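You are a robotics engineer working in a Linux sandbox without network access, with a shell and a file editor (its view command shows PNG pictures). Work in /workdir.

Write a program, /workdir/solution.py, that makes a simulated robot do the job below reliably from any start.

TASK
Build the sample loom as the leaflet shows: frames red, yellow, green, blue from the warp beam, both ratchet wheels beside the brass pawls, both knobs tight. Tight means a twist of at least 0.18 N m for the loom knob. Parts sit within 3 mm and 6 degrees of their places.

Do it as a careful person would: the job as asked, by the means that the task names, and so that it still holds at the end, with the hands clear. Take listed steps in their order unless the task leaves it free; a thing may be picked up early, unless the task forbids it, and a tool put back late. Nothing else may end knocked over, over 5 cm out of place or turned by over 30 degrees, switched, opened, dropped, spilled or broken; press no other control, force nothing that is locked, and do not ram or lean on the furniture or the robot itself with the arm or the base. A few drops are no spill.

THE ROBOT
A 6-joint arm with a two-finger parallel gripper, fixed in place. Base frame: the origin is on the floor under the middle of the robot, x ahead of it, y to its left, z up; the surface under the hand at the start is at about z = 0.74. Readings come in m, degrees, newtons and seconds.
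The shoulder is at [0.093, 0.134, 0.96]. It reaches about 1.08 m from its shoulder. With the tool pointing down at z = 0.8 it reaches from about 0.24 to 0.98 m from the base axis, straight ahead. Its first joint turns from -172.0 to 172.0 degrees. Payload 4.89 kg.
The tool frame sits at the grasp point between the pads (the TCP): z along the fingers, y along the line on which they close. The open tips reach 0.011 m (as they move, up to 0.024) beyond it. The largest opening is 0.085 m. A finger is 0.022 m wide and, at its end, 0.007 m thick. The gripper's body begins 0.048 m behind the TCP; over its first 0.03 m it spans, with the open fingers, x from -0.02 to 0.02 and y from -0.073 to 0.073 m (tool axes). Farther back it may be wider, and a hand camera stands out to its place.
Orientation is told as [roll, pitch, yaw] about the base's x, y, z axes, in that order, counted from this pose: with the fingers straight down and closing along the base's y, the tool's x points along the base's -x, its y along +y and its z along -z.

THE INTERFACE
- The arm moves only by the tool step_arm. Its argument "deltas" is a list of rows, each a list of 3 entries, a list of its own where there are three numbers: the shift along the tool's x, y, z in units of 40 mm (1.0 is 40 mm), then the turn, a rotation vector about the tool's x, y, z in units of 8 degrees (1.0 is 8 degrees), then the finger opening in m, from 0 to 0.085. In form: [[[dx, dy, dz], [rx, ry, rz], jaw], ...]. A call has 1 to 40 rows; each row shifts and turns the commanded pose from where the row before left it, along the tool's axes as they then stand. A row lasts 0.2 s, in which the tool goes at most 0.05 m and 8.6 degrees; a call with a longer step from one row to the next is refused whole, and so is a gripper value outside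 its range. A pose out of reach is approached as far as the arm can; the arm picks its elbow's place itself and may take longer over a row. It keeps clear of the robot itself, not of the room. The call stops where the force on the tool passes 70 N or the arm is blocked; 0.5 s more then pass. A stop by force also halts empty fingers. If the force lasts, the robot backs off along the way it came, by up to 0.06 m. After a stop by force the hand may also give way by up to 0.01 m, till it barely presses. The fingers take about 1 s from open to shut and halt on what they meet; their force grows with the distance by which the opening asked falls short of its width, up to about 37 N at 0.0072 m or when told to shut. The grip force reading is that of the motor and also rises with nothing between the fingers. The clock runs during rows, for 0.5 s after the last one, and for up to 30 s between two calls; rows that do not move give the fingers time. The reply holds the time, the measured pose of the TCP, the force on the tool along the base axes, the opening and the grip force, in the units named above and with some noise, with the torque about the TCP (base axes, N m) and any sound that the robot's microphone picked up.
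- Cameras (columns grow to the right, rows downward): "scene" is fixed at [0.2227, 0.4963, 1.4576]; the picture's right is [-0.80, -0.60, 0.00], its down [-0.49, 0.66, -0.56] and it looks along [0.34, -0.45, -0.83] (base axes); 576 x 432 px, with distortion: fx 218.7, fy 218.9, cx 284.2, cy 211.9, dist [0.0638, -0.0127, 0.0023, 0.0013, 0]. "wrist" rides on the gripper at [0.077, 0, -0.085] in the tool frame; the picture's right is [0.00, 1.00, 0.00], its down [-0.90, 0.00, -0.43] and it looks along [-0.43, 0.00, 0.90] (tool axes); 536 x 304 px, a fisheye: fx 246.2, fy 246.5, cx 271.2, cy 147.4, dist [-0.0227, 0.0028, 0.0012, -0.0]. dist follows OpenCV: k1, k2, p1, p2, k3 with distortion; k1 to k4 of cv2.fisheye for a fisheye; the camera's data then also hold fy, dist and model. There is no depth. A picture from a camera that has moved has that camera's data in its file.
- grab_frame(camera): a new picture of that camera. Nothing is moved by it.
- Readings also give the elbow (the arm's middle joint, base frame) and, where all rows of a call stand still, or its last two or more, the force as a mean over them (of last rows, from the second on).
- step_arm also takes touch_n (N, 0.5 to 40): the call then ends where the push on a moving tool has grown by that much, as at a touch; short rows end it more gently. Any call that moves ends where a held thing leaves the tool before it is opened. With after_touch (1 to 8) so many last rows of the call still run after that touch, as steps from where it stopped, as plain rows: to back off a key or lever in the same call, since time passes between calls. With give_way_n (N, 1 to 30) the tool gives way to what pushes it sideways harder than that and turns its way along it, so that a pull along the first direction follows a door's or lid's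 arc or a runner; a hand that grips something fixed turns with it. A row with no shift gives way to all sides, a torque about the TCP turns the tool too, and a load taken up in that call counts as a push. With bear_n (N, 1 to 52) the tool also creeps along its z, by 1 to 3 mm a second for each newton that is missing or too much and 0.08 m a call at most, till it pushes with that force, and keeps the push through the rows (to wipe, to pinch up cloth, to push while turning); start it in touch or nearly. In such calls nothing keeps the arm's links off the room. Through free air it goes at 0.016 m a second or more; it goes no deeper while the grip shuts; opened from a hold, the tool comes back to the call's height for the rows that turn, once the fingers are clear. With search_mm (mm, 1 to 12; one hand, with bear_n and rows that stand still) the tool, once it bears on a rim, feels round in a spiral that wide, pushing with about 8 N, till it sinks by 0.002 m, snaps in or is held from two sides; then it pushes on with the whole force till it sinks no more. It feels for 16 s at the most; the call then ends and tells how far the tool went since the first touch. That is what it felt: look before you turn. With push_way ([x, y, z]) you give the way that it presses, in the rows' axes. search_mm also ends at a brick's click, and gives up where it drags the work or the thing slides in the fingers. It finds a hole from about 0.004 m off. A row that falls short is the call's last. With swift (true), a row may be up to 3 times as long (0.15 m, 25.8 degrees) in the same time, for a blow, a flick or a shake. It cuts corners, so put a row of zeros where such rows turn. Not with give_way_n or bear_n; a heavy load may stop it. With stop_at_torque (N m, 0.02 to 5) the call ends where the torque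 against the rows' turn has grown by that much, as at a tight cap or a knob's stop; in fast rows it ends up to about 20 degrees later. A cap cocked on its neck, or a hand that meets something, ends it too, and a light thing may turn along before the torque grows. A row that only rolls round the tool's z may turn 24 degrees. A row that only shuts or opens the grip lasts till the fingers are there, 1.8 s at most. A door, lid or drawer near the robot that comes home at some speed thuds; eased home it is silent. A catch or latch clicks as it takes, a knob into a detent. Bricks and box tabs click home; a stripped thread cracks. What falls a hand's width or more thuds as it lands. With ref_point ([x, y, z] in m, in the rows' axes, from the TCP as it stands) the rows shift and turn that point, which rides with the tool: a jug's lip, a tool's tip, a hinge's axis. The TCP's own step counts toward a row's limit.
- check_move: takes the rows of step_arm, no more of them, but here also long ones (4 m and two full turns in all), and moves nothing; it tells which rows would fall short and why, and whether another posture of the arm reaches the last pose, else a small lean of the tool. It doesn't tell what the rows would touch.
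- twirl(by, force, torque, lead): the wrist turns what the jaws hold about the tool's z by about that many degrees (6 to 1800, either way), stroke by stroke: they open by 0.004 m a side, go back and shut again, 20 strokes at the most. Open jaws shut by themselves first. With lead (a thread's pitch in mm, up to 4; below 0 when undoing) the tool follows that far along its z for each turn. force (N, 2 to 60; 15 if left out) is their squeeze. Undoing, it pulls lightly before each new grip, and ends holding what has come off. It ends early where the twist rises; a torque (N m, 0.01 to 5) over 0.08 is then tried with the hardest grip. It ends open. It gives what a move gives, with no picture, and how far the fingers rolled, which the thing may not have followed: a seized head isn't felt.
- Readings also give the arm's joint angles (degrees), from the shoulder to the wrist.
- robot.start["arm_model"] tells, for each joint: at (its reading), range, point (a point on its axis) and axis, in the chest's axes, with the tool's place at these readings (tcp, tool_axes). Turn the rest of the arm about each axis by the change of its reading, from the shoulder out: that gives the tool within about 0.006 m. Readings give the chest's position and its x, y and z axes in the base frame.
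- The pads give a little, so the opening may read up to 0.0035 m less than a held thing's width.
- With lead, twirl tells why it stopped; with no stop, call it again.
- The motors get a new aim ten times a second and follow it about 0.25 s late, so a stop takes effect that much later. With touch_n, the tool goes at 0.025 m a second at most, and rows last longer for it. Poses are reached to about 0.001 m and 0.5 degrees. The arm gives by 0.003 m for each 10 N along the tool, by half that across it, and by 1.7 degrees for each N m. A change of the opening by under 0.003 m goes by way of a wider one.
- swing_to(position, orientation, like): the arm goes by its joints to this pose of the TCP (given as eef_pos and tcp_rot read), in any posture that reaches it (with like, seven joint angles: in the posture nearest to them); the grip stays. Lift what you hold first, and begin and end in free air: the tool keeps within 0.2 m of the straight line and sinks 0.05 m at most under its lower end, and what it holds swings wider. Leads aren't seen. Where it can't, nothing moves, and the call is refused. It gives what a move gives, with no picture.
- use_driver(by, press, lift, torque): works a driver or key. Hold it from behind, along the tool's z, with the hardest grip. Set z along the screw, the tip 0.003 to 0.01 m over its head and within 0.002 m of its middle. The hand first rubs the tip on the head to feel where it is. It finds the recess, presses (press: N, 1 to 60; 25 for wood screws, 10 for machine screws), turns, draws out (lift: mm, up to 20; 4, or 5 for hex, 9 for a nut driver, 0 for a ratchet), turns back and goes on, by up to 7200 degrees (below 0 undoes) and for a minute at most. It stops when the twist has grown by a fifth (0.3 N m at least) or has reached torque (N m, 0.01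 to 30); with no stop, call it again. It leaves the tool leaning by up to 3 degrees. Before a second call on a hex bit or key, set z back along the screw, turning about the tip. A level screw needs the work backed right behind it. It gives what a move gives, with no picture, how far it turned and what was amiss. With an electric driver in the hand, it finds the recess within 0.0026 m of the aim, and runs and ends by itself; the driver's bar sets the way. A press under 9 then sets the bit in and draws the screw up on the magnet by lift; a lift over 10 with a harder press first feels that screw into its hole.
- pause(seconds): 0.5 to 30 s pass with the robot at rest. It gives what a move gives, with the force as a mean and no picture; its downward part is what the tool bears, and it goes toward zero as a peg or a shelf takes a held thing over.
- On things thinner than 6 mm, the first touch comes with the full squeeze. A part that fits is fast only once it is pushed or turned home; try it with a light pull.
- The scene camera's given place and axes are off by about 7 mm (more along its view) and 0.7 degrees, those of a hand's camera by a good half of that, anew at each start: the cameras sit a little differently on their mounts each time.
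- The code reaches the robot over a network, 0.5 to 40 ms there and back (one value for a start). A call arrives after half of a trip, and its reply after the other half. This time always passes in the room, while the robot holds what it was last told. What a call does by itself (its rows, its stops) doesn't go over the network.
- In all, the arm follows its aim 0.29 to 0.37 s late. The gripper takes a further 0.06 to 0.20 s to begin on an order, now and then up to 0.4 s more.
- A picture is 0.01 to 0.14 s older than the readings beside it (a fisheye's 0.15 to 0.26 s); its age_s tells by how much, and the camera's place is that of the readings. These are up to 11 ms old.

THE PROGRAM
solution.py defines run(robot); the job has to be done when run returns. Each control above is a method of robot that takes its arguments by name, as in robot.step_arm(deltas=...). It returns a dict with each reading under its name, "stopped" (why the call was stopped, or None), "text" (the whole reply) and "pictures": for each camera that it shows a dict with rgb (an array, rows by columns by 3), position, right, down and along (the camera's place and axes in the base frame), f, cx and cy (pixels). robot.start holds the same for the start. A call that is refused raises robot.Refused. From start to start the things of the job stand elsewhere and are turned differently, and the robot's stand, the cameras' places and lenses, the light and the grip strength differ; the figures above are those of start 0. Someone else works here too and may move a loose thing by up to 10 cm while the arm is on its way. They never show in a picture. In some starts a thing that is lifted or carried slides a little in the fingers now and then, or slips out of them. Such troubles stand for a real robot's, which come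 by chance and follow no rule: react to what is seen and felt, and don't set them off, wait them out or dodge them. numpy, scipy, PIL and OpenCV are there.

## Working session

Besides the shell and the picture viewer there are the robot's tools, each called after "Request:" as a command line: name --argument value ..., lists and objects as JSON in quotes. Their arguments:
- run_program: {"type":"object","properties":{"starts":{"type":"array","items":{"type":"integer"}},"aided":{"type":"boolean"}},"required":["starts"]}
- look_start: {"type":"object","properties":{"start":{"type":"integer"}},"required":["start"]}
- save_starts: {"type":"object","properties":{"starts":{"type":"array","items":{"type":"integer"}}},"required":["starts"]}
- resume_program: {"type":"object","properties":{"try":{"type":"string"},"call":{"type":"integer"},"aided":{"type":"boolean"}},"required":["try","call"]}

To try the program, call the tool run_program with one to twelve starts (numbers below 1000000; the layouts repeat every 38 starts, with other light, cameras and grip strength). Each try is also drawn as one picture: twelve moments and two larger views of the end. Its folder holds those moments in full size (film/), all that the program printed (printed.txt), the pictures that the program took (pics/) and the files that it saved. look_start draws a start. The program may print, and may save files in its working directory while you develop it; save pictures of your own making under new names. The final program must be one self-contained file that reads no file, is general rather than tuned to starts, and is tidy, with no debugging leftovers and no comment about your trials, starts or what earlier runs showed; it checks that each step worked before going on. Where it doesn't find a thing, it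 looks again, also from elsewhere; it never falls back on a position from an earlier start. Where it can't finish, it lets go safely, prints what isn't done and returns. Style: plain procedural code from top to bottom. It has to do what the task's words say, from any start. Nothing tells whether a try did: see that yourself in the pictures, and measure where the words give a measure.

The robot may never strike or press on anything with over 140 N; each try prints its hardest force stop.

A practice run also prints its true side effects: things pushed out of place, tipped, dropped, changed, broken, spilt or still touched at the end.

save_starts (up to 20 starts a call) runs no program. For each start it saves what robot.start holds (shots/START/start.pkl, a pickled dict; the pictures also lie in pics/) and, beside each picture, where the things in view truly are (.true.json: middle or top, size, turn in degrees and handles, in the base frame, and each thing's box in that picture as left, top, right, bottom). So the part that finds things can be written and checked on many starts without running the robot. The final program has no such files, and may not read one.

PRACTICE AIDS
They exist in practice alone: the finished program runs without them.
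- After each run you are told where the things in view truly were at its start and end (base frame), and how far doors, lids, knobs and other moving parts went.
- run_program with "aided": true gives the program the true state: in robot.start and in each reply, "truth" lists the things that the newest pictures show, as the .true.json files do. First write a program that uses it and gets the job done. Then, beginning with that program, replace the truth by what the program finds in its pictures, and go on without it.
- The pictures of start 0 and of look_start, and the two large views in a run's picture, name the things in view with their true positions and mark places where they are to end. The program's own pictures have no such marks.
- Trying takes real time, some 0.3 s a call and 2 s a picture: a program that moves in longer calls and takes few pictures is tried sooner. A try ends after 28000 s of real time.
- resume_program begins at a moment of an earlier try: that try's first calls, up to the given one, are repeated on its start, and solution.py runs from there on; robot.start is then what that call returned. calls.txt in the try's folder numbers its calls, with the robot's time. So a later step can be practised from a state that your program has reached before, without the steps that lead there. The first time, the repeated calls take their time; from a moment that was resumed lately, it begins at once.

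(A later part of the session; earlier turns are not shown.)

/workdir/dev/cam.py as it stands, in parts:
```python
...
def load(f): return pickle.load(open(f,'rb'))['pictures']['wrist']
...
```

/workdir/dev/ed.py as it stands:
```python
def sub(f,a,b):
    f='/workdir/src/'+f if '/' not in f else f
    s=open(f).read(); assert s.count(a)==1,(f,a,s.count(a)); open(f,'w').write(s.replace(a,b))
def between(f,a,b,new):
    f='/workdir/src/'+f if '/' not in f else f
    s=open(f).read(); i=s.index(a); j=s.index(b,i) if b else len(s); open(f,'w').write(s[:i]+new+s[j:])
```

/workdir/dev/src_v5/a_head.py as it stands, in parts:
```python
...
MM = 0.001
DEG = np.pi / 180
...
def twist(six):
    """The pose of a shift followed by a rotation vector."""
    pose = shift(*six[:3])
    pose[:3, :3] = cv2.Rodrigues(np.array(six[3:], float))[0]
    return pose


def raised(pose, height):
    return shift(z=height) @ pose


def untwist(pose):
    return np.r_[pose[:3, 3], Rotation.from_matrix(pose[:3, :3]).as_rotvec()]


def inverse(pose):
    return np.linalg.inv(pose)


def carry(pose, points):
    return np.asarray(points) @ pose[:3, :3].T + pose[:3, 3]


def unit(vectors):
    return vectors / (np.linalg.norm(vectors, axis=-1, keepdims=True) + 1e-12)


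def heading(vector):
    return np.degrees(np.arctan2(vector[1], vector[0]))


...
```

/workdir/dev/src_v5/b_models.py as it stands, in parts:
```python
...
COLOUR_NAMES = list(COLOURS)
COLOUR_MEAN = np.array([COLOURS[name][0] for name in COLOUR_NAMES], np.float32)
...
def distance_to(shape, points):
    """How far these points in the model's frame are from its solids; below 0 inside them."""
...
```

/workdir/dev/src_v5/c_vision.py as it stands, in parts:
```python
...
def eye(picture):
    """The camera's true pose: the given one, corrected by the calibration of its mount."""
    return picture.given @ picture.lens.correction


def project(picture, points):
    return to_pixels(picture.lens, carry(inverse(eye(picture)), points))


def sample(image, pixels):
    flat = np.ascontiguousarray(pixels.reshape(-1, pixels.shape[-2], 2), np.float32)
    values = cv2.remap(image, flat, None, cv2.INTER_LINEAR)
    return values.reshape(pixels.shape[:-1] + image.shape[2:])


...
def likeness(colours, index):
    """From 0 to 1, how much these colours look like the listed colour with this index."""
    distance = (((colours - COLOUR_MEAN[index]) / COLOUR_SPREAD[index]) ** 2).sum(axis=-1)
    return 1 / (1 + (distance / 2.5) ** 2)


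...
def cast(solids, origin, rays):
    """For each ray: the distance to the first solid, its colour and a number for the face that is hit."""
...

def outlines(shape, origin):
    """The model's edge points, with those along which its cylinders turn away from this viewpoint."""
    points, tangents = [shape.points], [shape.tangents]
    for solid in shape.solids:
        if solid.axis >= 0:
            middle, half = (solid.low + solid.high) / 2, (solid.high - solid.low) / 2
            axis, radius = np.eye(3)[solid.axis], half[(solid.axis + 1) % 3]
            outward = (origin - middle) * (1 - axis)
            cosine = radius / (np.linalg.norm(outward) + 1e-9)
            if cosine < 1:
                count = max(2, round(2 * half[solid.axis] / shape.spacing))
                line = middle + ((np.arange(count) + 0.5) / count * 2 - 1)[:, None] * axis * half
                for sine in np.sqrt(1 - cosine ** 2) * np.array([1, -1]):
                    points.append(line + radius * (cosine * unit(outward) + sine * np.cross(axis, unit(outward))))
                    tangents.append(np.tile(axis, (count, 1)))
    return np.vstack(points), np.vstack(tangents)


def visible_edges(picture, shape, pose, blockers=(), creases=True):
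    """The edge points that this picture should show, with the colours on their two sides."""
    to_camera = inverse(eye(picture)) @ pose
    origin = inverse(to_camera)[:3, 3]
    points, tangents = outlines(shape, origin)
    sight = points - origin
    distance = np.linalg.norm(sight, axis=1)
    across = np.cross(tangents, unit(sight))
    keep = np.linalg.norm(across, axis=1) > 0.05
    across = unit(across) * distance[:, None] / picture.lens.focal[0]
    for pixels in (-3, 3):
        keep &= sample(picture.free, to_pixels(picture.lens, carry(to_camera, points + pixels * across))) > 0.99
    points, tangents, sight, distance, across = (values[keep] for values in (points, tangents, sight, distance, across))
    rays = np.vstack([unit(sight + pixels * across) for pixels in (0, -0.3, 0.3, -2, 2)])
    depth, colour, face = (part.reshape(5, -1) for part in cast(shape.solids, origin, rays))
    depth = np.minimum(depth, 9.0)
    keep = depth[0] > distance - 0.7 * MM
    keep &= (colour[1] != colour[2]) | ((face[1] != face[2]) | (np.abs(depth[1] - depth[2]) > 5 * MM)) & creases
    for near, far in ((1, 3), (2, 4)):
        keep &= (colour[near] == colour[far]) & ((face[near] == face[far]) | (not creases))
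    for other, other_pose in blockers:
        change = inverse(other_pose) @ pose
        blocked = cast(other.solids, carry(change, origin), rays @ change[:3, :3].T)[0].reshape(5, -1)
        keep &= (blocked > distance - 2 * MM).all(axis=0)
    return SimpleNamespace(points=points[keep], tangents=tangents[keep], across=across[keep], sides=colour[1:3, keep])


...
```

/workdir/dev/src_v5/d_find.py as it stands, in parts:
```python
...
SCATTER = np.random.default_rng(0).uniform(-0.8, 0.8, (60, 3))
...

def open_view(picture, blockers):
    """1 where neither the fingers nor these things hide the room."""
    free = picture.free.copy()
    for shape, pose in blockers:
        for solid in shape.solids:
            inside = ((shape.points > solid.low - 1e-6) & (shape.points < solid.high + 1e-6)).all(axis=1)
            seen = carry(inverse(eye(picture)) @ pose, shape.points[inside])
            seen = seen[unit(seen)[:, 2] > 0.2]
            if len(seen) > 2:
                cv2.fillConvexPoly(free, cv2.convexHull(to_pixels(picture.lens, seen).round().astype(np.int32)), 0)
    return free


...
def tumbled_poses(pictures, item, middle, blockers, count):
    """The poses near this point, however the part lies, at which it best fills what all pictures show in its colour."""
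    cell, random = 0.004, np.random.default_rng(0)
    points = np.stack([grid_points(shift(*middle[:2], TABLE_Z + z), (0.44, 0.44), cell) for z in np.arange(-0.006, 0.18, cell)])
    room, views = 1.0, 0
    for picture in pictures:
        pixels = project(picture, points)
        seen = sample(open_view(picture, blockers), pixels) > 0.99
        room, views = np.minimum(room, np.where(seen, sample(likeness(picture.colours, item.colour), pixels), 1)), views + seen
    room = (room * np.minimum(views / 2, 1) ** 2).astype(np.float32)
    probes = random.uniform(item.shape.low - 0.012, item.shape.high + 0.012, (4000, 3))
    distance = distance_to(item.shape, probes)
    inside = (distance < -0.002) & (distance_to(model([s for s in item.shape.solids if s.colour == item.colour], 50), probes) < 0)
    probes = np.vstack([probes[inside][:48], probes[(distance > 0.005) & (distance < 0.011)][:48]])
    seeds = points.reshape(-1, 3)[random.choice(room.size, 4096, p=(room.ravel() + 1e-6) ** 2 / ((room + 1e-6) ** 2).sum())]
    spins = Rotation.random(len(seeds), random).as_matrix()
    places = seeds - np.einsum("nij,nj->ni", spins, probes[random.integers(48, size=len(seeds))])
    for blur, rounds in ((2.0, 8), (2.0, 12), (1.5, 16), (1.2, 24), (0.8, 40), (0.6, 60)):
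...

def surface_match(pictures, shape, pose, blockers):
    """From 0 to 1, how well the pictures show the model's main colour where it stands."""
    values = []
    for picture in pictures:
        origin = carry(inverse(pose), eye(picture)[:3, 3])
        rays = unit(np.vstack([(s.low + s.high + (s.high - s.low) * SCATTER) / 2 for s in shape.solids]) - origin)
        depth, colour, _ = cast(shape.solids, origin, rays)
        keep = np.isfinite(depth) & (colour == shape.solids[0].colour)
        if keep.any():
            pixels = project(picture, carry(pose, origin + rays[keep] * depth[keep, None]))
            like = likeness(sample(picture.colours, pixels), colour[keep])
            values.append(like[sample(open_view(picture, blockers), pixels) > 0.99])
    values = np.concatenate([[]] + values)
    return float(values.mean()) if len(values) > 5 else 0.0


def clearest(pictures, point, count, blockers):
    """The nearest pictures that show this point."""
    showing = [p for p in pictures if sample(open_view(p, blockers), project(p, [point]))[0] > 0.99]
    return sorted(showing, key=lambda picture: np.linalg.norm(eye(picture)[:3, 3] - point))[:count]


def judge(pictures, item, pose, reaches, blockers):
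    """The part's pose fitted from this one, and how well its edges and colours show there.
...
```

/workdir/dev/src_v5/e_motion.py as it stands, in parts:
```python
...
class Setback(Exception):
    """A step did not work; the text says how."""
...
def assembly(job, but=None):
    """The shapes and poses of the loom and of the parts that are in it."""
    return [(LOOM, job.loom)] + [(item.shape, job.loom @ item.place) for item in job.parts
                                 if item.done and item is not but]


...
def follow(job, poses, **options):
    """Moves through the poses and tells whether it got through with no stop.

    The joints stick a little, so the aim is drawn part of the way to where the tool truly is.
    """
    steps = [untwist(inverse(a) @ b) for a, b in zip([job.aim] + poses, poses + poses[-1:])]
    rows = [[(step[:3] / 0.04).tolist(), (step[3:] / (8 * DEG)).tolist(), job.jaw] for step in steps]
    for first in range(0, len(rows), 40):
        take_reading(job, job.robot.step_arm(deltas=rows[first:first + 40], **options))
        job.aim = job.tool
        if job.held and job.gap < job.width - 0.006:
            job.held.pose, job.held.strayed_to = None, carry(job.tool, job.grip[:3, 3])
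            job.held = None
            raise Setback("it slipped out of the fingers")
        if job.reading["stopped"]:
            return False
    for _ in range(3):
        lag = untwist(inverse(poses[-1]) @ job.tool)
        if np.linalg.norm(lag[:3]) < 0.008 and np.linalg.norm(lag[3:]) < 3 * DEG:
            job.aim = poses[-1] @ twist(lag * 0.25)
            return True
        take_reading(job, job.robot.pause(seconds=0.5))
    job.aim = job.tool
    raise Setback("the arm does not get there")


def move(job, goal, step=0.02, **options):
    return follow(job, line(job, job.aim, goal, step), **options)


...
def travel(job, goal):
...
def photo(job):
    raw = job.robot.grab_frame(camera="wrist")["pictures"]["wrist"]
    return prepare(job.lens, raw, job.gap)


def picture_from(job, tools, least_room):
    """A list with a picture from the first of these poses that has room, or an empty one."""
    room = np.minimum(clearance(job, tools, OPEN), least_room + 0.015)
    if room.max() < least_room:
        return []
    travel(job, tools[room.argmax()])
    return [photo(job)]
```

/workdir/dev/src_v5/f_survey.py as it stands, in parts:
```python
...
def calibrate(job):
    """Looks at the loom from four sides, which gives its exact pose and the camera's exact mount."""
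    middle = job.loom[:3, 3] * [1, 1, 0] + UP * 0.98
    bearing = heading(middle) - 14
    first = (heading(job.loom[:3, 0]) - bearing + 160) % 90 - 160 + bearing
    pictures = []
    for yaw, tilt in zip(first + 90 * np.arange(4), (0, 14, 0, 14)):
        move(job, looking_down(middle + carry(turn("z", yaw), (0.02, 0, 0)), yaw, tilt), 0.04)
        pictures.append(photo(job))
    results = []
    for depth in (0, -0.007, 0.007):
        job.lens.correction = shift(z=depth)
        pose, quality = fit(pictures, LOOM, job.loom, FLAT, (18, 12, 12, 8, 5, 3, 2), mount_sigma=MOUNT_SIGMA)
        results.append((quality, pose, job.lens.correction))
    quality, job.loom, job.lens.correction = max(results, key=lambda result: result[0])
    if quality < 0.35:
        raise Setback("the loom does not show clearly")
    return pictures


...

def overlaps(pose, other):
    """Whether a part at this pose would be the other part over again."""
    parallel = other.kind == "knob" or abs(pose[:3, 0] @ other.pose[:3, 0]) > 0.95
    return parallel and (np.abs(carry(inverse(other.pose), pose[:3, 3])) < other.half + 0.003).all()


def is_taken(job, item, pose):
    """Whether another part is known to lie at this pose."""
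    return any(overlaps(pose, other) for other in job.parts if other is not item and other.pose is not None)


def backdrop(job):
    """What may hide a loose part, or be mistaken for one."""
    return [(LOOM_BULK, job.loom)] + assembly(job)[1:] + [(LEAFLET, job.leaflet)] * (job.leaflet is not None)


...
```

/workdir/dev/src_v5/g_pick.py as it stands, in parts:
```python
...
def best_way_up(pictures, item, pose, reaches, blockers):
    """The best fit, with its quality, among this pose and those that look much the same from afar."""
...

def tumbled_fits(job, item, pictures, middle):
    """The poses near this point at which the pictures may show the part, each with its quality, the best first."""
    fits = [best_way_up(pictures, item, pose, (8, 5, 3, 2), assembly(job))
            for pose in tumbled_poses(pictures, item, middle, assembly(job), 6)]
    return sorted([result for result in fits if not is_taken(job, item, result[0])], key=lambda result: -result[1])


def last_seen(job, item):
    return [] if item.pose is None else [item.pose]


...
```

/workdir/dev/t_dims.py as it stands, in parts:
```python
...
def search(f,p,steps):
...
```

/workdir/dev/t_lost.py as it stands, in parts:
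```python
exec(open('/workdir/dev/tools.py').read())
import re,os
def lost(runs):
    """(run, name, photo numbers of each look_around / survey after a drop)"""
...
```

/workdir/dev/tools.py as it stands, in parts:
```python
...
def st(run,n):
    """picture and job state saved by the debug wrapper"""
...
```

```bash
cd /workdir; export OMP_NUM_THREADS=1; ls runs/021_start12 | grep -v '^p0' ; for s in 1 12 13 14 15 18 3 4; do echo -n "$s: "; grep -h '^ *seat' runs/021_start$s/log.txt | head -2 | sed 's/.*truth d//' | tr '\n' ' '; echo; done; grep -h -A3 'twirl' runs/021_start12/log.txt | cut -c1-420 | head -12; python3 - <<'E'
import pickle,glob
f=sorted(glob.glob('/workdir/runs/021_start12/p0*.pkl'))[-1]
for t in pickle.load(open(f,'rb'))['truth']: print(t)
E
```

```text
calls.txt
end.pkl
film
film.png
log.txt
pics
printed.txt
solution.py
1:  [-0.5  -0.73  0.2 ] tilt 0  [0.65 0.09 0.19] tilt 0 
12:  [-0.12 -0.95  0.19] tilt 0  [ 0.05 -1.21  0.21] tilt 0 
13:  [-0.17  0.33  0.21] tilt 0  [0.47 0.55 0.19] tilt 72 
14:  [-0.   -0.47  0.19] tilt 1  [0.23 0.52 0.21] tilt 144 
15:  [0.88 0.98 0.21] tilt 0  [0.83 1.58 0.19] tilt 54 
18:  [ 0.7  -0.55  0.2 ] tilt 0  [-0.21 -2.16  0.2 ] tilt 162 
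3:  [-0.68  0.52  0.19] tilt 0  [0.57 1.18 0.21] tilt 162 
4:  [0.14 0.02 0.2 ] tilt 0  [ 0.33 -0.75  0.2 ] tilt 0 
 #346 twirl rows 0 {'by': 720, 'force': 15, 'torque': 0.26, 'lead': 1.0} t 722.7 p [ 484.2 -525.3  902.4] r [0.5, -0.5, -64.3] F [0.3, -0.3, 0.0] T [0.04, 0.0, 0.03] gap 41.9 0.1  mean force: [0.08, 0.05, -0.2] joint angles: [-62.7, 30.1, 0.0, 87.9, 118.5, 89.5, 1.6] fingers rolled: 720.0 strokes: 6
 #347 step_arm rows 2 {} t 723.7 p [ 485.7 -525.8  902.4] r [0.5, 0.0, -64.3] F [0.1, -0.5, 0.3] T [-0.01, -0.01, 0.04] gap 41.9 0.0 
 #348 twirl rows 0 {'by': 720, 'force': 15, 'torque': 0.26, 'lead': 1.0} t 776.0 p [ 484.4 -525.9  901.1] r [0.9, 0.0, -64.0] F [0.2, 0.4, -0.7] T [0.01, 0.0, 0.01] gap 41.9 0.0  mean force: [-0.16, 0.0, 0.09] joint angles: [-62.8, 30.4, 0.0, 87.6, 118.0, 89.1, 1.2] fingers rolled: 720.0 strokes: 6
 #349 step_arm rows 2 {} t 777.1 p [ 485.4 -525.2  900.9] r [-0.1, 0.0, -64.0] F [0.7, -0.1, 0.0] T [0.0, -0.01, -0.01] gap 41.9 0.1 
 #350 twirl rows 0 {'by': 720, 'force': 15, 'torque': 0.26, 'lead': 1.0} t 827.1 p [ 484.4 -525.   899.7] r [-0.3, 0.1, -64.8] F [0.1, -0.4, 0.4] T [-0.03, -0.02, 0.0] gap 42.4 0.1 the twist at the wrist rose to the torque asked for mean force: [-0.03, -0.06, -0.05] joint angles: [-62.4, 30.6, 0.0, 87.4, 117.9, 90.3, 2.4] fingers rolled: 587.0 strokes: 6 stopped: the twist at the wrist rose to the torque asked for
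 #351 twirl rows 0 {'by': 60, 'force': 15, 'torque': 0.26, 'lead': 1.0} t 839.7 p [ 484.4 -525.1  899.7] r [-0.2, 0.1, -66.7] F [-0.4, -0.3, -0.2] T [0.02, -0.01, -0.01] gap 41.8 0.0 the twist at the wrist rose to the torque asked for mean force: [0.19, 0.09, -0.02] joint angles: [-62.4, 30.6, 0.0, 87.5, 118.0, 90.2, 4.3] fingers rolled: 0.0 strokes: 2 stopped: the twist at the wrist rose to the torque asked for
> let_go first knob
 #352 step_arm rows 1 {} t 841.4 p [ 484.4 -525.1  899.7] r [-0.2, 0.1, -66.7] F [0.1, 0.1, 0.1] T [0.0, 0.0, -0.01] gap 37.4 0.0 
 #353 step_arm rows 10 {} t 844.0 p [ 485.3 -524.4  969.2] r [-0.2, 0.1, -66.7] F [0.2, 0.0, 0.2] T [0.0, 0.0, -0.01] gap 37.4 0.1 
--
 #396 twirl rows 0 {'by': 720, 'force': 15, 'torque': 0.26, 'lead': 1.0} t 994.7 p [ 567.9 -402.8  902.1] r [0.3, -2.5, -64.4] F [0.0, 0.0, 1.0] T [-0.02, 0.04, 0.04] gap 41.4 0.0  mean force: [0.22, -0.06, 0.05] joint angles: [-50.2, 26.2, 0.0, 94.8, 123.5, 90.3, 14.1] fingers rolled: 720.0 strokes: 6
 #397 step_arm rows 2 {} t 995.7 p [ 568.9 -403.8  902.5] r [-0.2, 0.1, -64.3] F [-0.3, 0.2, 0.5] T [-0.01, 0.02, 0.01] gap 41.4 0.1 
{'name': 'loom frame', 'centre': [0.515, -0.454, 0.808], 'size': [0.304, 0.17, 0.136], 'yaw': 146.0, 'tilt': 0, 'foot_top_z': [0.74, 0.876]}
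{'name': 'red heddle frame', 'centre': [0.551, -0.48, 0.812], 'size': [0.008, 0.13, 0.08], 'yaw': 146.0, 'tilt': 0, 'foot_top_z': [0.772, 0.852]}
{'name': 'yellow heddle frame', 'centre': [0.535, -0.471, 0.812], 'size': [0.008, 0.13, 0.08], 'yaw': 146.0, 'tilt': 0, 'foot_top_z': [0.772, 0.852]}
{'name': 'green heddle frame', 'centre': [0.518, -0.459, 0.812], 'size': [0.008, 0.13, 0.08], 'yaw': 146.0, 'tilt': 0, 'foot_top_z': [0.772, 0.852]}
{'name': 'blue heddle frame', 'centre': [0.502, -0.448, 0.812], 'size': [0.008, 0.13, 0.08], 'yaw': 146.0, 'tilt': 0, 'foot_top_z': [0.772, 0.852]}
{'name': 'reed', 'centre': [0.463, -0.42, 0.804], 'size': [0.008, 0.13, 0.064], 'yaw': 146.0, 'tilt': 0, 'foot_top_z': [0.772, 0.836]}
{'name': 'warp beam', 'centre': [0.598, -0.51, 0.785], 'size': [0.041, 0.176, 0.041], 'yaw': 146.0, 'tilt': 0, 'foot_top_z': [0.764, 0.806]}
{'name': 'take-up roller', 'centre': [0.431, -0.395, 0.785], 'size': [0.031, 0.176, 0.031], 'yaw': 146.0, 'tilt': 0, 'foot_top_z': [0.77, 0.8]}
{'name': 'cross beam', 'centre': [0.63, -0.535, 0.831], 'size': [0.022, 0.172, 0.018], 'yaw': -34.0, 'tilt': 0, 'foot_top_z': [0.822, 0.84]}
{'name': 'cross beam', 'centre': [0.399, -0.377, 0.831], 'size': [0.022, 0.172, 0.018], 'yaw': -34.0, 'tilt': 0, 'foot_top_z': [0.822, 0.84]}
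{'name': 'reed rail', 'centre': [0.462, -0.42, 0.846], 'size': [0.02, 0.172, 0.016], 'yaw': -35.0, 'tilt': 0, 'foot_top_z': [0.838, 0.854]}
{'name': 'castle board', 'centre': [0.526, -0.464, 0.864], 'size': [0.05, 0.172, 0.012], 'yaw': -34.0, 'tilt': 0, 'foot_top_z': [0.858, 0.87]}
{'name': 'loom knob', 'centre': [0.485, -0.525, 0.879], 'size': [0.028, 0.028, 0.018], 'yaw': -22.0, 'tilt': 0, 'foot_top_z': [0.87, 0.888]}
{'name': 'loom knob', 'centre': [0.568, -0.403, 0.879], 'size': [0.028, 0.028, 0.018], 'yaw': 139.0, 'tilt': 0, 'foot_top_z': [0.87, 0.888]}
{'name': 'loom leaflet', 'centre': [0.744, -0.627, 0.873], 'size': [0.42, 0.193, 0.265], 'yaw': -133.0, 'tilt': 0, 'foot_top_z': [0.74, 1.005]}
{'name': 'shaft board', 'centre': [0.735, -0.15, 0.756], 'size': [0.24, 0.3, 0.033], 'yaw': -135.0, 'tilt': 0, 'foot_top_z': [0.74, 0.773]}
```

```bash
cd /workdir; cat > /tmp/e1.py <<'E'
exec(open('/workdir/dev/ed.py').read())
# 1 calibrate
sub('f_survey.py','''    first = (heading(job.loom[:3, 0]) - bearing + 160) % 90 - 160 + bearing
    pictures = []
    for yaw, tilt in zip(first + 90 * np.arange(4), (0, 14, 0, 14)):
''','''    spins = np.clip((heading(job.loom[:3, 0]) - bearing) % 90 + np.arange(-180, 180, 90), -155, 155)
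    pictures = []
    for yaw, tilt in zip(bearing + spins, (0, 14, 0, 14)):
''')
# 2 follow
between('e_motion.py','    for _ in range(3):\n        lag =','def move(','''    lag = untwist(inverse(poses[-1]) @ job.tool)
    if np.linalg.norm(lag[:3]) > 0.01 or np.linalg.norm(lag[3:]) > 3 * DEG:
        job.aim = poses[-1] if np.linalg.norm(job.reading["contact_force"]) > 8 else job.tool
        raise Setback("the arm does not get there")
    job.aim = poses[-1] @ twist(lag * 0.25)
    return True


''')
sub('e_motion.py','''    travel(job, tools[room.argmax()])
    return [photo(job)]
''','''    try:
        travel(job, tools[room.argmax()])
    except Setback as setback:
        print(f"Looking from where the arm got to: {setback}")
    return [photo(job)]
''')
# 4 occlusion
sub('d_find.py','''def open_view(picture, blockers):
    """1 where neither the fingers nor these things hide the room."""
    free = picture.free.copy()
    for shape, pose in blockers:
        for solid in shape.solids:
            inside''','''def open_view(picture, blockers, like=None):
    """1 where neither the fingers nor these things show; with a colour, only their pieces that look like it count."""
    free = picture.free.copy()
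    for shape, pose in blockers:
        for solid in shape.solids:
            if like is not None and likeness(COLOUR_MEAN[solid.colour], like) < 0.1:
                continue
            inside''')
sub('d_find.py','''        seen = sample(open_view(picture, blockers), pixels) > 0.99
        room, views = np.minimum(room, np.where(seen, sample(likeness(picture.colours, item.colour), pixels), 1)), views + seen
''','''        like = likeness(picture.colours, item.colour)
        seen = sample(np.maximum(open_view(picture, blockers), open_view(picture, blockers, item.colour) * (like > 0.5)), pixels)
        room, views = np.minimum(room, np.where(seen > 0.5, sample(like, pixels), 1)), views + (seen > 0.5)
''')
between('d_find.py','def surface_match(','def clearest(','''def surface_match(pictures, shape, pose, blockers):
    """From 0 to 1, how well the pictures show the model's main colour where it stands.

    It tells little where another thing of that colour lies behind.
    """
    main, total, weights = shape.solids[0].colour, 0.0, 0.0
    for picture in pictures:
        origin = carry(inverse(pose), eye(picture)[:3, 3])
        rays = unit(np.vstack([(s.low + s.high + (s.high - s.low) * SCATTER) / 2 for s in shape.solids]) - origin)
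        depth, colour, _ = cast(shape.solids, origin, rays)
        keep = np.isfinite(depth) & (colour == main) & unhidden(pose, origin, rays, depth, blockers)
        if keep.any():
            pixels = project(picture, carry(pose, origin + rays[keep] * depth[keep, None]))
            weight = (sample(picture.free, pixels) > 0.99) * (0.05 + sample(open_view(picture, blockers, main), pixels))
            total, weights = total + weight @ likeness(sample(picture.colours, pixels), main), weights + weight.sum()
    return float(total / (weights + 0.5))


''')
sub('c_vision.py','''    for other, other_pose in blockers:
        change = inverse(other_pose) @ pose
        blocked = cast(other.solids, carry(change, origin), rays @ change[:3, :3].T)[0].reshape(5, -1)
        keep &= (blocked > distance - 2 * MM).all(axis=0)
''','''    keep &= unhidden(pose, origin, rays, np.tile(distance, 5), blockers).reshape(5, -1).all(axis=0)
''')
sub('c_vision.py','''def outlines(''','''def unhidden(pose, origin, rays, distance, blockers):
    """For each ray in the frame of this pose, whether it gets this far before it meets one of these things."""
    free = np.ones(len(rays), bool)
    for shape, other in blockers:
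        change = inverse(other) @ pose
        free &= cast(shape.solids, carry(change, origin), rays @ change[:3, :3].T)[0] > distance - 2 * MM
    return free


def outlines(''')
E
python3 /tmp/e1.py; cat dev/t_lost.py; python3 - <<'E'
exec(open('/workdir/dev/tools.py').read())
for n in ('wood','yarn','red','yellow','green','blue','black','walnut','knob'):
    i=COLOUR_NAMES.index(n); print(n,[(m,round(float(likeness(COLOUR_MEAN[j],i)),2)) for j,m in enumerate(COLOUR_NAMES) if j!=i and likeness(COLOUR_MEAN[j],i)>0.04])
E
```

```text
exec(open('/workdir/dev/tools.py').read())
import re,os
def lost(runs):
    """(run, name, photo numbers of each look_around / survey after a drop)"""
    for run in runs:
        L=open(f'/workdir/runs/{run}/log.txt').read().split('\n'); name=None; cur=None
        for l in L:
            m=re.match(r'=== drop (.*) \d+',l)
            if m: name=m.group(1); first=True
            m=re.match(r'\s*> (look_around|look_everywhere) (.*)',l)
            if m: cur=[]; kind=m.group(1); nm=m.group(2); depth=len(l)-len(l.lstrip()); continue
            if cur is not None:
                if len(l)-len(l.lstrip())<=depth:
                    yield run,nm,kind,cur; cur=None
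                else:
                    m=re.search(r'#(\d+) photo',l)
                    if m: cur.append(int(m.group(1)))
if __name__=='__main__':
    seen=set(); ims=[]
    for run,name,kind,ns in lost(sorted(os.path.basename(r) for r in glob.glob(f'/workdir/runs/{sys.argv[1]}'))):
        if (run,name) in seen or not ns: continue
        seen.add((run,name))
        pic,job=st(run,ns[-1]); t=[t for t in pic.truth if t['name']==name]
        failed='FAILED '+name in open(f'/workdir/runs/{run}/log.txt').read()
        print(run,name,ns,'FAILED' if failed else '',[(x['centre'],x['yaw'],x['tilt']) for x in t], 'tool',pic.tool[:3,3])
        if failed and t:
            c=project(pic,[t[0]['centre']])[0]*2; im=draw(pic,[],2); x=int(np.clip(c[0]-200,0,im.shape[1]-400)); y=int(np.clip(c[1]-150,0,im.shape[0]-300))
            ims.append(label(np.ascontiguousarray(im[y:y+300,x:x+400]),f'{run[9:]} {name[:6]} {ns[-1]}'))
    grid(ims,4)
wood [('any', 0.05), ('walnut', 0.31), ('yellow', 0.16), ('black', 0.04), ('knob', 0.06), ('brass', 0.72), ('steel', 0.06), ('hole', 0.33), ('table', 0.05)]
yarn [('any', 0.06), ('blue', 0.56), ('black', 0.1), ('knob', 0.06), ('steel', 0.05), ('table', 0.06)]
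red [('any', 0.05), ('wood', 0.06), ('walnut', 0.19), ('black', 0.06), ('knob', 0.08), ('steel', 0.05), ('hole', 0.11), ('table', 0.05)]
yellow [('any', 0.12), ('wood', 0.54), ('walnut', 0.17), ('black', 0.06), ('knob', 0.09), ('brass', 0.83), ('steel', 0.14), ('hole', 0.1), ('paper', 0.09), ('table', 0.12)]
green [('any', 0.09), ('black', 0.05), ('steel', 0.07), ('paper', 0.05), ('table', 0.09)]
blue [('any', 0.04), ('yarn', 0.8), ('black', 0.05), ('table', 0.04)]
black [('any', 0.19), ('walnut', 0.07), ('knob', 0.95), ('steel', 0.2), ('paper', 0.04), ('table', 0.22)]
walnut [('any', 0.12), ('wood', 0.11), ('black', 0.22), ('knob', 0.44), ('steel', 0.16), ('hole', 0.6), ('table', 0.13)]
knob [('any', 0.27), ('walnut', 0.17), ('black', 0.95), ('steel', 0.36), ('hole', 0.07), ('paper', 0.08), ('table', 0.3)]
```

```bash
cd /workdir; cat dev/t_tumble.py; cat > /tmp/e2.py <<'E'
exec(open('/workdir/dev/ed.py').read())
sub('d_find.py','like) < 0.1:','like) < 0.25:')
between('g_pick.py','def tumbled_fits(','def last_seen(','''def tumbled_fits(job, item, pictures, middle):
    """The poses near this point at which the pictures may show the part, each with its quality, the best first."""
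    blockers, place = assembly(job), job.loom @ item.place
    fits = [best_way_up(pictures, item, pose, (8, 5, 3, 2), blockers) for pose in tumbled_poses(pictures, item, middle, blockers, 6)]
    if np.linalg.norm((place[:3, 3] - middle)[:2]) < 0.15:
        fits += [judge(pictures, item, raised(place, height), (5, 3, 2), blockers) for height in (0, item.drop)]
    return sorted([result for result in fits if not is_taken(job, item, result[0])], key=lambda result: -result[1])


''')
between('f_survey.py','def is_taken(','def backdrop(','''def is_taken(job, item, pose):
    """Whether the loom or another part is known to be at this pose."""
    points = carry(pose, item.shape.points)
    sunk = np.any([distance_to(shape, carry(inverse(other), points)) < -0.003 for shape, other in assembly(job)], axis=0)
    return sunk.mean() > 0.15 or any(overlaps(pose, other.pose, other) for other in job.parts
                                     if other is not item and other.pose is not None)


''')
sub('f_survey.py','overlaps(pose, other.pose, other)','overlaps(pose, other)')
E
python3 /tmp/e2.py
```

```text
exec(open('/workdir/dev/t_lost.py').read().split("\nif __name__")[0])
seen=set(); ims=[]; n=ok=0
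for run,name,kind,ns in lost(sorted(os.path.basename(r) for r in glob.glob(f'/workdir/runs/{sys.argv[1]}'))):
    if kind!='look_around' or not ns: continue
    ps=[st(run,k) for k in ns]; job=ps[-1][1]; pics=[p for p,_ in ps]; it=job.by[name]
    tn='cross beam' if 'cross' in name else 'loom knob' if 'knob' in name else name
    t=[t for t in pics[-1].truth if t['name']==tn]
    if not t: continue
    mid=np.mean([p.tool[:3,3] for p in pics],0); t=min(t,key=lambda t:np.linalg.norm(mid-t['centre']))
    key=(run,name,tuple(np.round(t['centre'],2)))
    if key in seen or np.linalg.norm((mid-t['centre'])[:2])>0.2: continue
    seen.add(key)
    if 'T' in sys.argv and t['tilt']<8 and it.kind=='frame': continue
    t0=time.time(); P=tumbled_poses(pics,it,mid,assembly(job),4); t1=time.time()
    res=[judge(pics,it,p,(8,5,3,2),assembly(job)) for p in P]
    d=[np.linalg.norm(p[:3,3]-t['centre'])*1000 for p,q in res]; b=int(np.argmax([q for _,q in res]))
    good=d[b]<6; n+=1; ok+=good
    print(run[4:],name[:6],ns[0],t['tilt'],'raw',np.array([np.linalg.norm(p[:3,3]-t['centre'])*1000 for p in P]).round(),'fit',np.round(d),'q',np.array([q for _,q in res]),f'{t1-t0:.1f}s','' if good else 'BAD',flush=True)
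    if not good or res[b][1]<0.3:
        ims.append(label(draw(pics[-1],[(it.shape,res[b][0])],2,crop=(400,300)),f'{run[9:]} {name[:6]} {ns[0]}'))
        L=likeness(pics[-1].colours,it.colour); q=copy=SimpleNamespace(**vars(pics[-1])); q.rgb=np.dstack([L]*3)*255
        ims.append(draw(q,[(it.shape,res[b][0])],2,crop=(400,300),gamma=1))
print(ok,n); grid(ims[:24],4) if ims else 0
```

```bash
cd /workdir; cat > dev/t_tumble2.py <<'E'
exec(open('/workdir/dev/t_lost.py').read().split("\nif __name")[0])
if 'old' in sys.argv: exec(''.join(open(f).read() for f in sorted(glob.glob('/workdir/dev/src_v5/*.py'))))
seen=set(); n=ok=0; per={}
for run,name,kind,ns in lost(sorted(os.path.basename(r) for r in glob.glob(f'/workdir/runs/{sys.argv[1]}'))):
    if kind!='look_around' or len(ns)<2 or per.get((run,name),0)>=1: continue
    ps=[st(run,k) for k in ns]; job=ps[-1][1]; pics=[p for p,_ in ps]; it=job.by[name]
    tn='cross beam' if 'cross' in name else 'loom knob' if 'knob' in name else name
    t=[t for p in pics for t in p.truth if t['name']==tn and not any(p.done and np.linalg.norm((job.loom@p.place)[:3,3]-t['centre'])<.008 for p in job.parts)]
    if not t: continue
    mid=np.mean([p.tool[:3,3] for p in pics],0); t=min(t,key=lambda t:np.linalg.norm(mid-t['centre']))
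    if np.linalg.norm((mid-t['centre'])[:2])>0.2: continue
    per[run,name]=1
    t0=time.time(); res=tumbled_fits(job,it,pics,mid)[:3]; t1=time.time()
    d=[np.linalg.norm(p[:3,3]-t['centre'])*1000 for p,q in res]
    good=bool(d) and d[0]<6; n+=1; ok+=good
    print(run[4:],name[:8],ns[0],(carry(inverse(job.loom),t['centre'])*1000).round(),t['tilt'],'fit',np.round(d),'q',np.array([q for _,q in res]),f'{t1-t0:.0f}s','' if good else 'BAD',flush=True)
print(ok,n)
E
export OMP_NUM_THREADS=1; (timeout 560 python3 dev/t_tumble2.py '022*' old > /tmp/old.txt 2>&1 &) ; timeout 560 python3 dev/t_tumble2.py '022*' > /tmp/new.txt 2>&1; sleep 5; paste -d'|' <(cut -c1-110 /tmp/new.txt) <(sed 's/.*fit//' /tmp/old.txt)
```

```text
start1 warp bea 43 [ -34. -256.   33.] 0 fit [2. 2. 2.] q [0.8  0.79 0.79] 8s | [2. 2. 2.] q [0.79 0.79 0.79] 8s 
start1 take-up  82 [ -51. -325.   33.] 29 fit [  3. 199. 206.] q [0.86 0.4  0.32] 7s | [  3. 199. 229.] q [0.86 0.4  0.34] 6s 
start1 yellow h 155 [-26.  -0.  72.] 0 fit [  1. 257. 280.] q [0.68 0.18 0.17] 8s | [258. 288. 340.] q [0.2  0.1  0.08] 7s BAD
start1 green he 346 [-6. -0. 72.] 0 fit [ 3. 29. 28.] q [0.5  0.48 0.38] 8s | [269. 194. 223.] q [0.02 0.02 0.01] 7s BAD
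start1 reed rai 498 [-232. -204.    8.] 0 fit [ 2. 35. 48.] q [0.84 0.45 0.4 ] 10s | [ 2. 23. 39.] q [0.84 0.51 0.35] 10s 
start1 castle b 660 [-117. -534.    6.] 0 fit [2. 2. 5.] q [0.82 0.82 0.68] 8s | [2. 2. 2.] q [0.82 0.82 0.82] 9s 
start10 yellow h 115 [-199.   51.   23.] 120 fit [2. 2. 3.] q [0.74 0.74 0.62] 8s | [ 2.  2. 15.] q [0.74 0.73 0.4 ] 7s 
start10 green he 376 [-249.   -4.   53.] 7 fit [ 1. 23. 14.] q [0.67 0.22 0.22] 6s | [ 1. 16. 22.] q [0.67 0.33 0.23] 7s 
start10 reed 548 [-334.  -21.   45.] 7 fit [166. 163. 162.] q [0.24 0.24 0.21] 6s BAD| [  1. 162. 170.] q [0.49 0.22 0.18] 7s 
start10 reed rai 707 [ 63.  -0. 106.] 0 fit [ 1.  1. 55.] q [0.69 0.69 0.26] 9s | [240. 160. 251.] q [0.27 0.23 0.22] 8s BAD
start10 back cro 1400 [-167.  -54.    9.] 180 fit [  2. 110. 102.] q [0.77 0.12 0.11] 8s | [2. 3.] q [0.77 0.61] 8s 
start16 warp bea 46 [-100.   -3.   45.] 0 fit [3. 3. 3.] q [0.76 0.76 0.76] 8s | [212. 214. 217.] q [0.16 0.16 0.1 ] 8s BAD
start16 take-up  196 [-51. 136.  21.] 139 fit [2.] q [0.81] 3s | [2.] q [0.8] 3s 
start16 red hedd 240 [-41.  -6. 130.] 38 fit [ 1. 10. 54.] q [0.75 0.36 0.32] 8s | [ 57. 100. 104.] q [0.08 0.07 0.04] 6s BAD
start16 yellow h 387 [239. -37.   4.] 90 fit [1. 1. 1.] q [0.79 0.79 0.79] 7s | [0. 0. 0.] q [0.79 0.79 0.79] 7s 
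start16 reed rai 1176 [ 62.   0. 106.] 0 fit [  2.  10. 237.] q [0.71 0.38 0.3 ] 9s | [242. 264. 264.] q [0.47 0.31 0.19] 7s BAD
start16 back cro 1363 [ 205. -245.   35.] 80 fit [1. 1.] q [0.73 0.73] 8s | [3.] q [0.38] 6s 
start16 castle b 1557 [-172.  466.    6.] 0 fit [2. 2. 4.] q [0.8  0.8  0.58] 8s | [ 2.  2. 20.] q [0.8 0.8 0.4] 6s 
start2 take-up  72 [ 18. 484.  24.] 164 fit [  3. 186. 129.] q [0.79 0.31 0.3 ] 7s | [  3. 160. 222.] q [0.78 0.26 0.12] 7s 
start2 blue hed 203 [16.  1. 72.] 0 fit [ 1. 31. 69.] q [0.4  0.24 0.13] 7s | [339. 156. 189.] q [0.06 0.05 0.04] 6s BAD
start2 reed rai 472 [-71. 439.  17.] 0 fit [ 17. 245.  49.] q [0.5  0.38 0.35] 8s BAD| [  1.  40. 250.] q [0.46 0.33 0.28] 8s 
start2 second k 626 [  5. 321.  23.] 90 fit [  6. 258.] q [0.73 0.46] 21s BAD| [  5. 259.] q [0.73 0.43] 23s 
start6 warp bea 44 [190. 145.  33.] 126 fit [2. 2. 2.] q [0.75 0.75 0.75] 8s | [2. 2. 2.] q [0.75 0.75 0.75] 8s 
start6 yellow h 137 [-242.  -97.   29.] 90 fit [ 26.  71. 240.] q [0.35 0.31 0.04] 8s BAD| [43. 25. 36.] q [0.31 0.3  0.24] 7s BAD
start6 reed rai 301 [230. 162.  19.] 90 fit [ 1. 17. 52.] q [0.78 0.6  0.56] 9s | [ 1. 35. 39.] q [0.78 0.57 0.53] 10s 
start6 second k 473 [339.  38.  23.] 90 fit [  2. 253. 251.] q [0.81 0.34 0.3 ] 58s | [  2. 254. 250.] q [0.81 0.33 0.29] 66s 
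start7 warp bea 45 [-107.  -32.   62.] 36 fit [ 3. 20. 29.] q [0.72 0.35 0.26] 8s | [203. 203. 203.] q [0.13 0.12 0.12] 7s BAD
start7 take-up  189 [-524. -268. -725.] 160 fit [853. 878.] q [0.3  0.09] 7s BAD| [845. 878. 865.] q [0.27 0.27 0.11] 7s BAD
start7 red hedd 303 [138. 194.  53.] 0 fit [ 1.  1. 14.] q [0.7  0.63 0.3 ] 6s | [ 1.  1. 18.] q [0.7  0.69 0.35] 7s 
start7 green he 425 [ 52. 169.  28.] 115 fit [2. 2. 2.] q [0.67 0.67 0.67] 7s | [2. 2. 2.] q [0.68 0.68 0.68] 5s 
start7 blue hed 533 [108. 172.  37.] 90 fit [1. 1. 1.] q [0.7 0.7 0.7] 6s | [1. 1. 1.] q [0.7 0.7 0.7] 7s 
start7 reed 615 [63.  1. 64.] 0 fit [5. 2. 2.] q [0.62 0.57 0.57] 8s | [158. 165. 268.] q [0.27 0.23 0.19] 6s BAD
start7 back cro 1012 [ -2. 311.  18.] 0 fit [1. 1.] q [0.85 0.85] 11s | [14.  3.] q [0.63 0.47] 10s BAD
start7 first kn 1304 [-74.  19.  27.] 0 fit [  2.   2. 148.] q [0.73 0.73 0.01] 23s | [292. 234. 327.] q [0.38 0.37 0.28] 52s BAD
start7 second k 1514 [-74.  19.  27.] 0 fit [177.] q [0.16] 30s BAD| [] q [] 24s BAD
start8 warp bea 44 [ 58.  -6. 108.] 40 fit [2. 2. 2.] q [0.77 0.77 0.76] 9s | [225. 242. 220.] q [0.11 0.1  0.09] 8s BAD
start8 take-up  216 [178. -14.  15.] 67 fit [ 2.  2. 89.] q [0.77 0.77 0.15] 6s | [  2. 233.] q [0.77 0.08] 4s 
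start8 green he 563 [ -3.   3. 137.] 7 fit [ 1. 11. 70.] q [0.6  0.25 0.23] 8s | [ 72. 114. 126.] q [0.04 0.04 0.04] 7s BAD
start8 reed rai 2991 [103.   3.  62.] 137 fit [205. 203. 381.] q [0.36 0.36 0.27] 8s BAD| [206. 363. 356.] q [0.35 0.15 0.13] 8s BAD
start8 back cro 3191 [-332.  -12.   17.] 0 fit [336. 260. 247.] q [0.37 0.24 0.22] 8s BAD| [ 60. 259. 254.] q [0.51 0.22 0.21] 9s BAD
start8 front cr 3265 [119.   8.  74.] 77 fit [161. 353.  24.] q [0.29 0.21 0.18] 9s BAD| [162. 340. 351.] q [0.29 0.12 0.11] 8s BAD
start8 castle b 3387 [158. -38.  69.] 42 fit [ 20.   3. 283.] q [0.51 0.41 0.15] 8s BAD| [ 19.  15. 272.] q [0.4  0.34 0.12] 5s BAD
start8 second k 3471 [ 336. -228.   18.] 0 fit [254. 207. 221.] q [0.41 0.41 0.4 ] 46s BAD|
32 43|
```

```bash
cd /workdir; python3 - <<'E'
import re,glob
for r in sorted(glob.glob('runs/022_*')):
    t=0; out=[]; cur=None
    for l in open(r+'/log.txt'):
        m=re.search(r' t (\d+\.?\d*) p ',l)
        if m: t=float(m.group(1))
        if l.startswith('=== drop') or l.startswith('real'):
            if cur: out.append(f"{cur[0]}{'*' if cur[2] else ''}{'F' if cur[3] else ''}:{t-cur[1]:.0f}/{cur[4]}")
            cur=[l[9:12],t,not l.strip().endswith(' 0'),False,0]
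            if l.startswith('real'): out.append(l.strip())
        if 'FAILED' in l: cur[3]=True
        if l.startswith('> locate'): cur[4]+=1
    print(r[9:],' '.join(out))
E
grep -h '^real' runs/021_*/log.txt
```

```text
start1 war*:112/2 tak:77/2 red:44/1 yel*F:585/5 gre*F:259/4 blu:42/1 ree:40/1 ree*:363/7 bac:55/1 fro:38/1 cas*:85/2 fir:214/1 sec*F:907/4 real 9283s cpu 2501s calls 871 pics 351
start10 war:69/1 tak:42/1 red:45/1 yel*F:1498/16 gre*:451/7 blu:45/1 ree*F:599/16 ree*F:2567/16 bac*F:1154/16 fro:40/1 cas:42/1 fir*F:685/9 sec*F:832/3 real 20496s cpu 8009s calls 2098 pics 770
start11 real 131s cpu 16s calls 36 pics 12
start16 war*F:703/4 tak*:88/2 red*F:310/4 yelF:1832/16 gre:45/1 blu:43/1 ree:45/1 ree*F:893/16 bac*:270/5 fro:63/1 casF:908/15 real 14865s cpu 4565s calls 1987 pics 659
start2 war:75/1 tak*:84/2 red:44/1 yel:60/1 gre:46/1 blu*F:265/4 ree*F:709/4 ree*:86/2 bac:52/1 fro:40/1 cas:43/1 fir:215/1 sec*F:1091/16 real 9221s cpu 2489s calls 817 pics 307
start6 war*:122/2 tak:41/1 red:44/1 yel*:280/5 gre:41/1 blu:44/1 ree:43/1 ree*:159/4 bac:36/1 fro:43/1 cas:40/1 fir:214/1 sec*:360/3 real 3378s cpu 456s calls 525 pics 164
start7 war*F:603/4 tak*F:380/4 red*:79/2 yel*:170/4 gre*:325/5 blu*:171/4 ree*F:1324/8 ree:37/1 bac:712/8 fro:191/2 cas:329/2 fir*F:939/4 secF:951/3 real 18383s cpu 7966s calls 1615 pics 683
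start8 war*F:920/4 tak*F:517/10 red:45/1 yel:41/1 gre*F:263/4 bluF:2006/16 reeF:1561/16 ree*F:710/5 bac*:184/2 fro*F:384/4 cas*:100/3 fir:209/1 sec*:402/2 real 18357s cpu 4591s calls 3536 pics 893
real 1742s cpu 313s calls 430 pics 131
real 101s cpu 16s calls 12 pics 5
real 2128s cpu 192s calls 405 pics 121
real 2247s cpu 244s calls 406 pics 127
real 1923s cpu 141s calls 375 pics 105
real 1865s cpu 142s calls 370 pics 105
real 1715s cpu 860s calls 145 pics 65
real 1982s cpu 165s calls 372 pics 113
real 1367s cpu 196s calls 393 pics 123
real 2022s cpu 164s calls 380 pics 113
```

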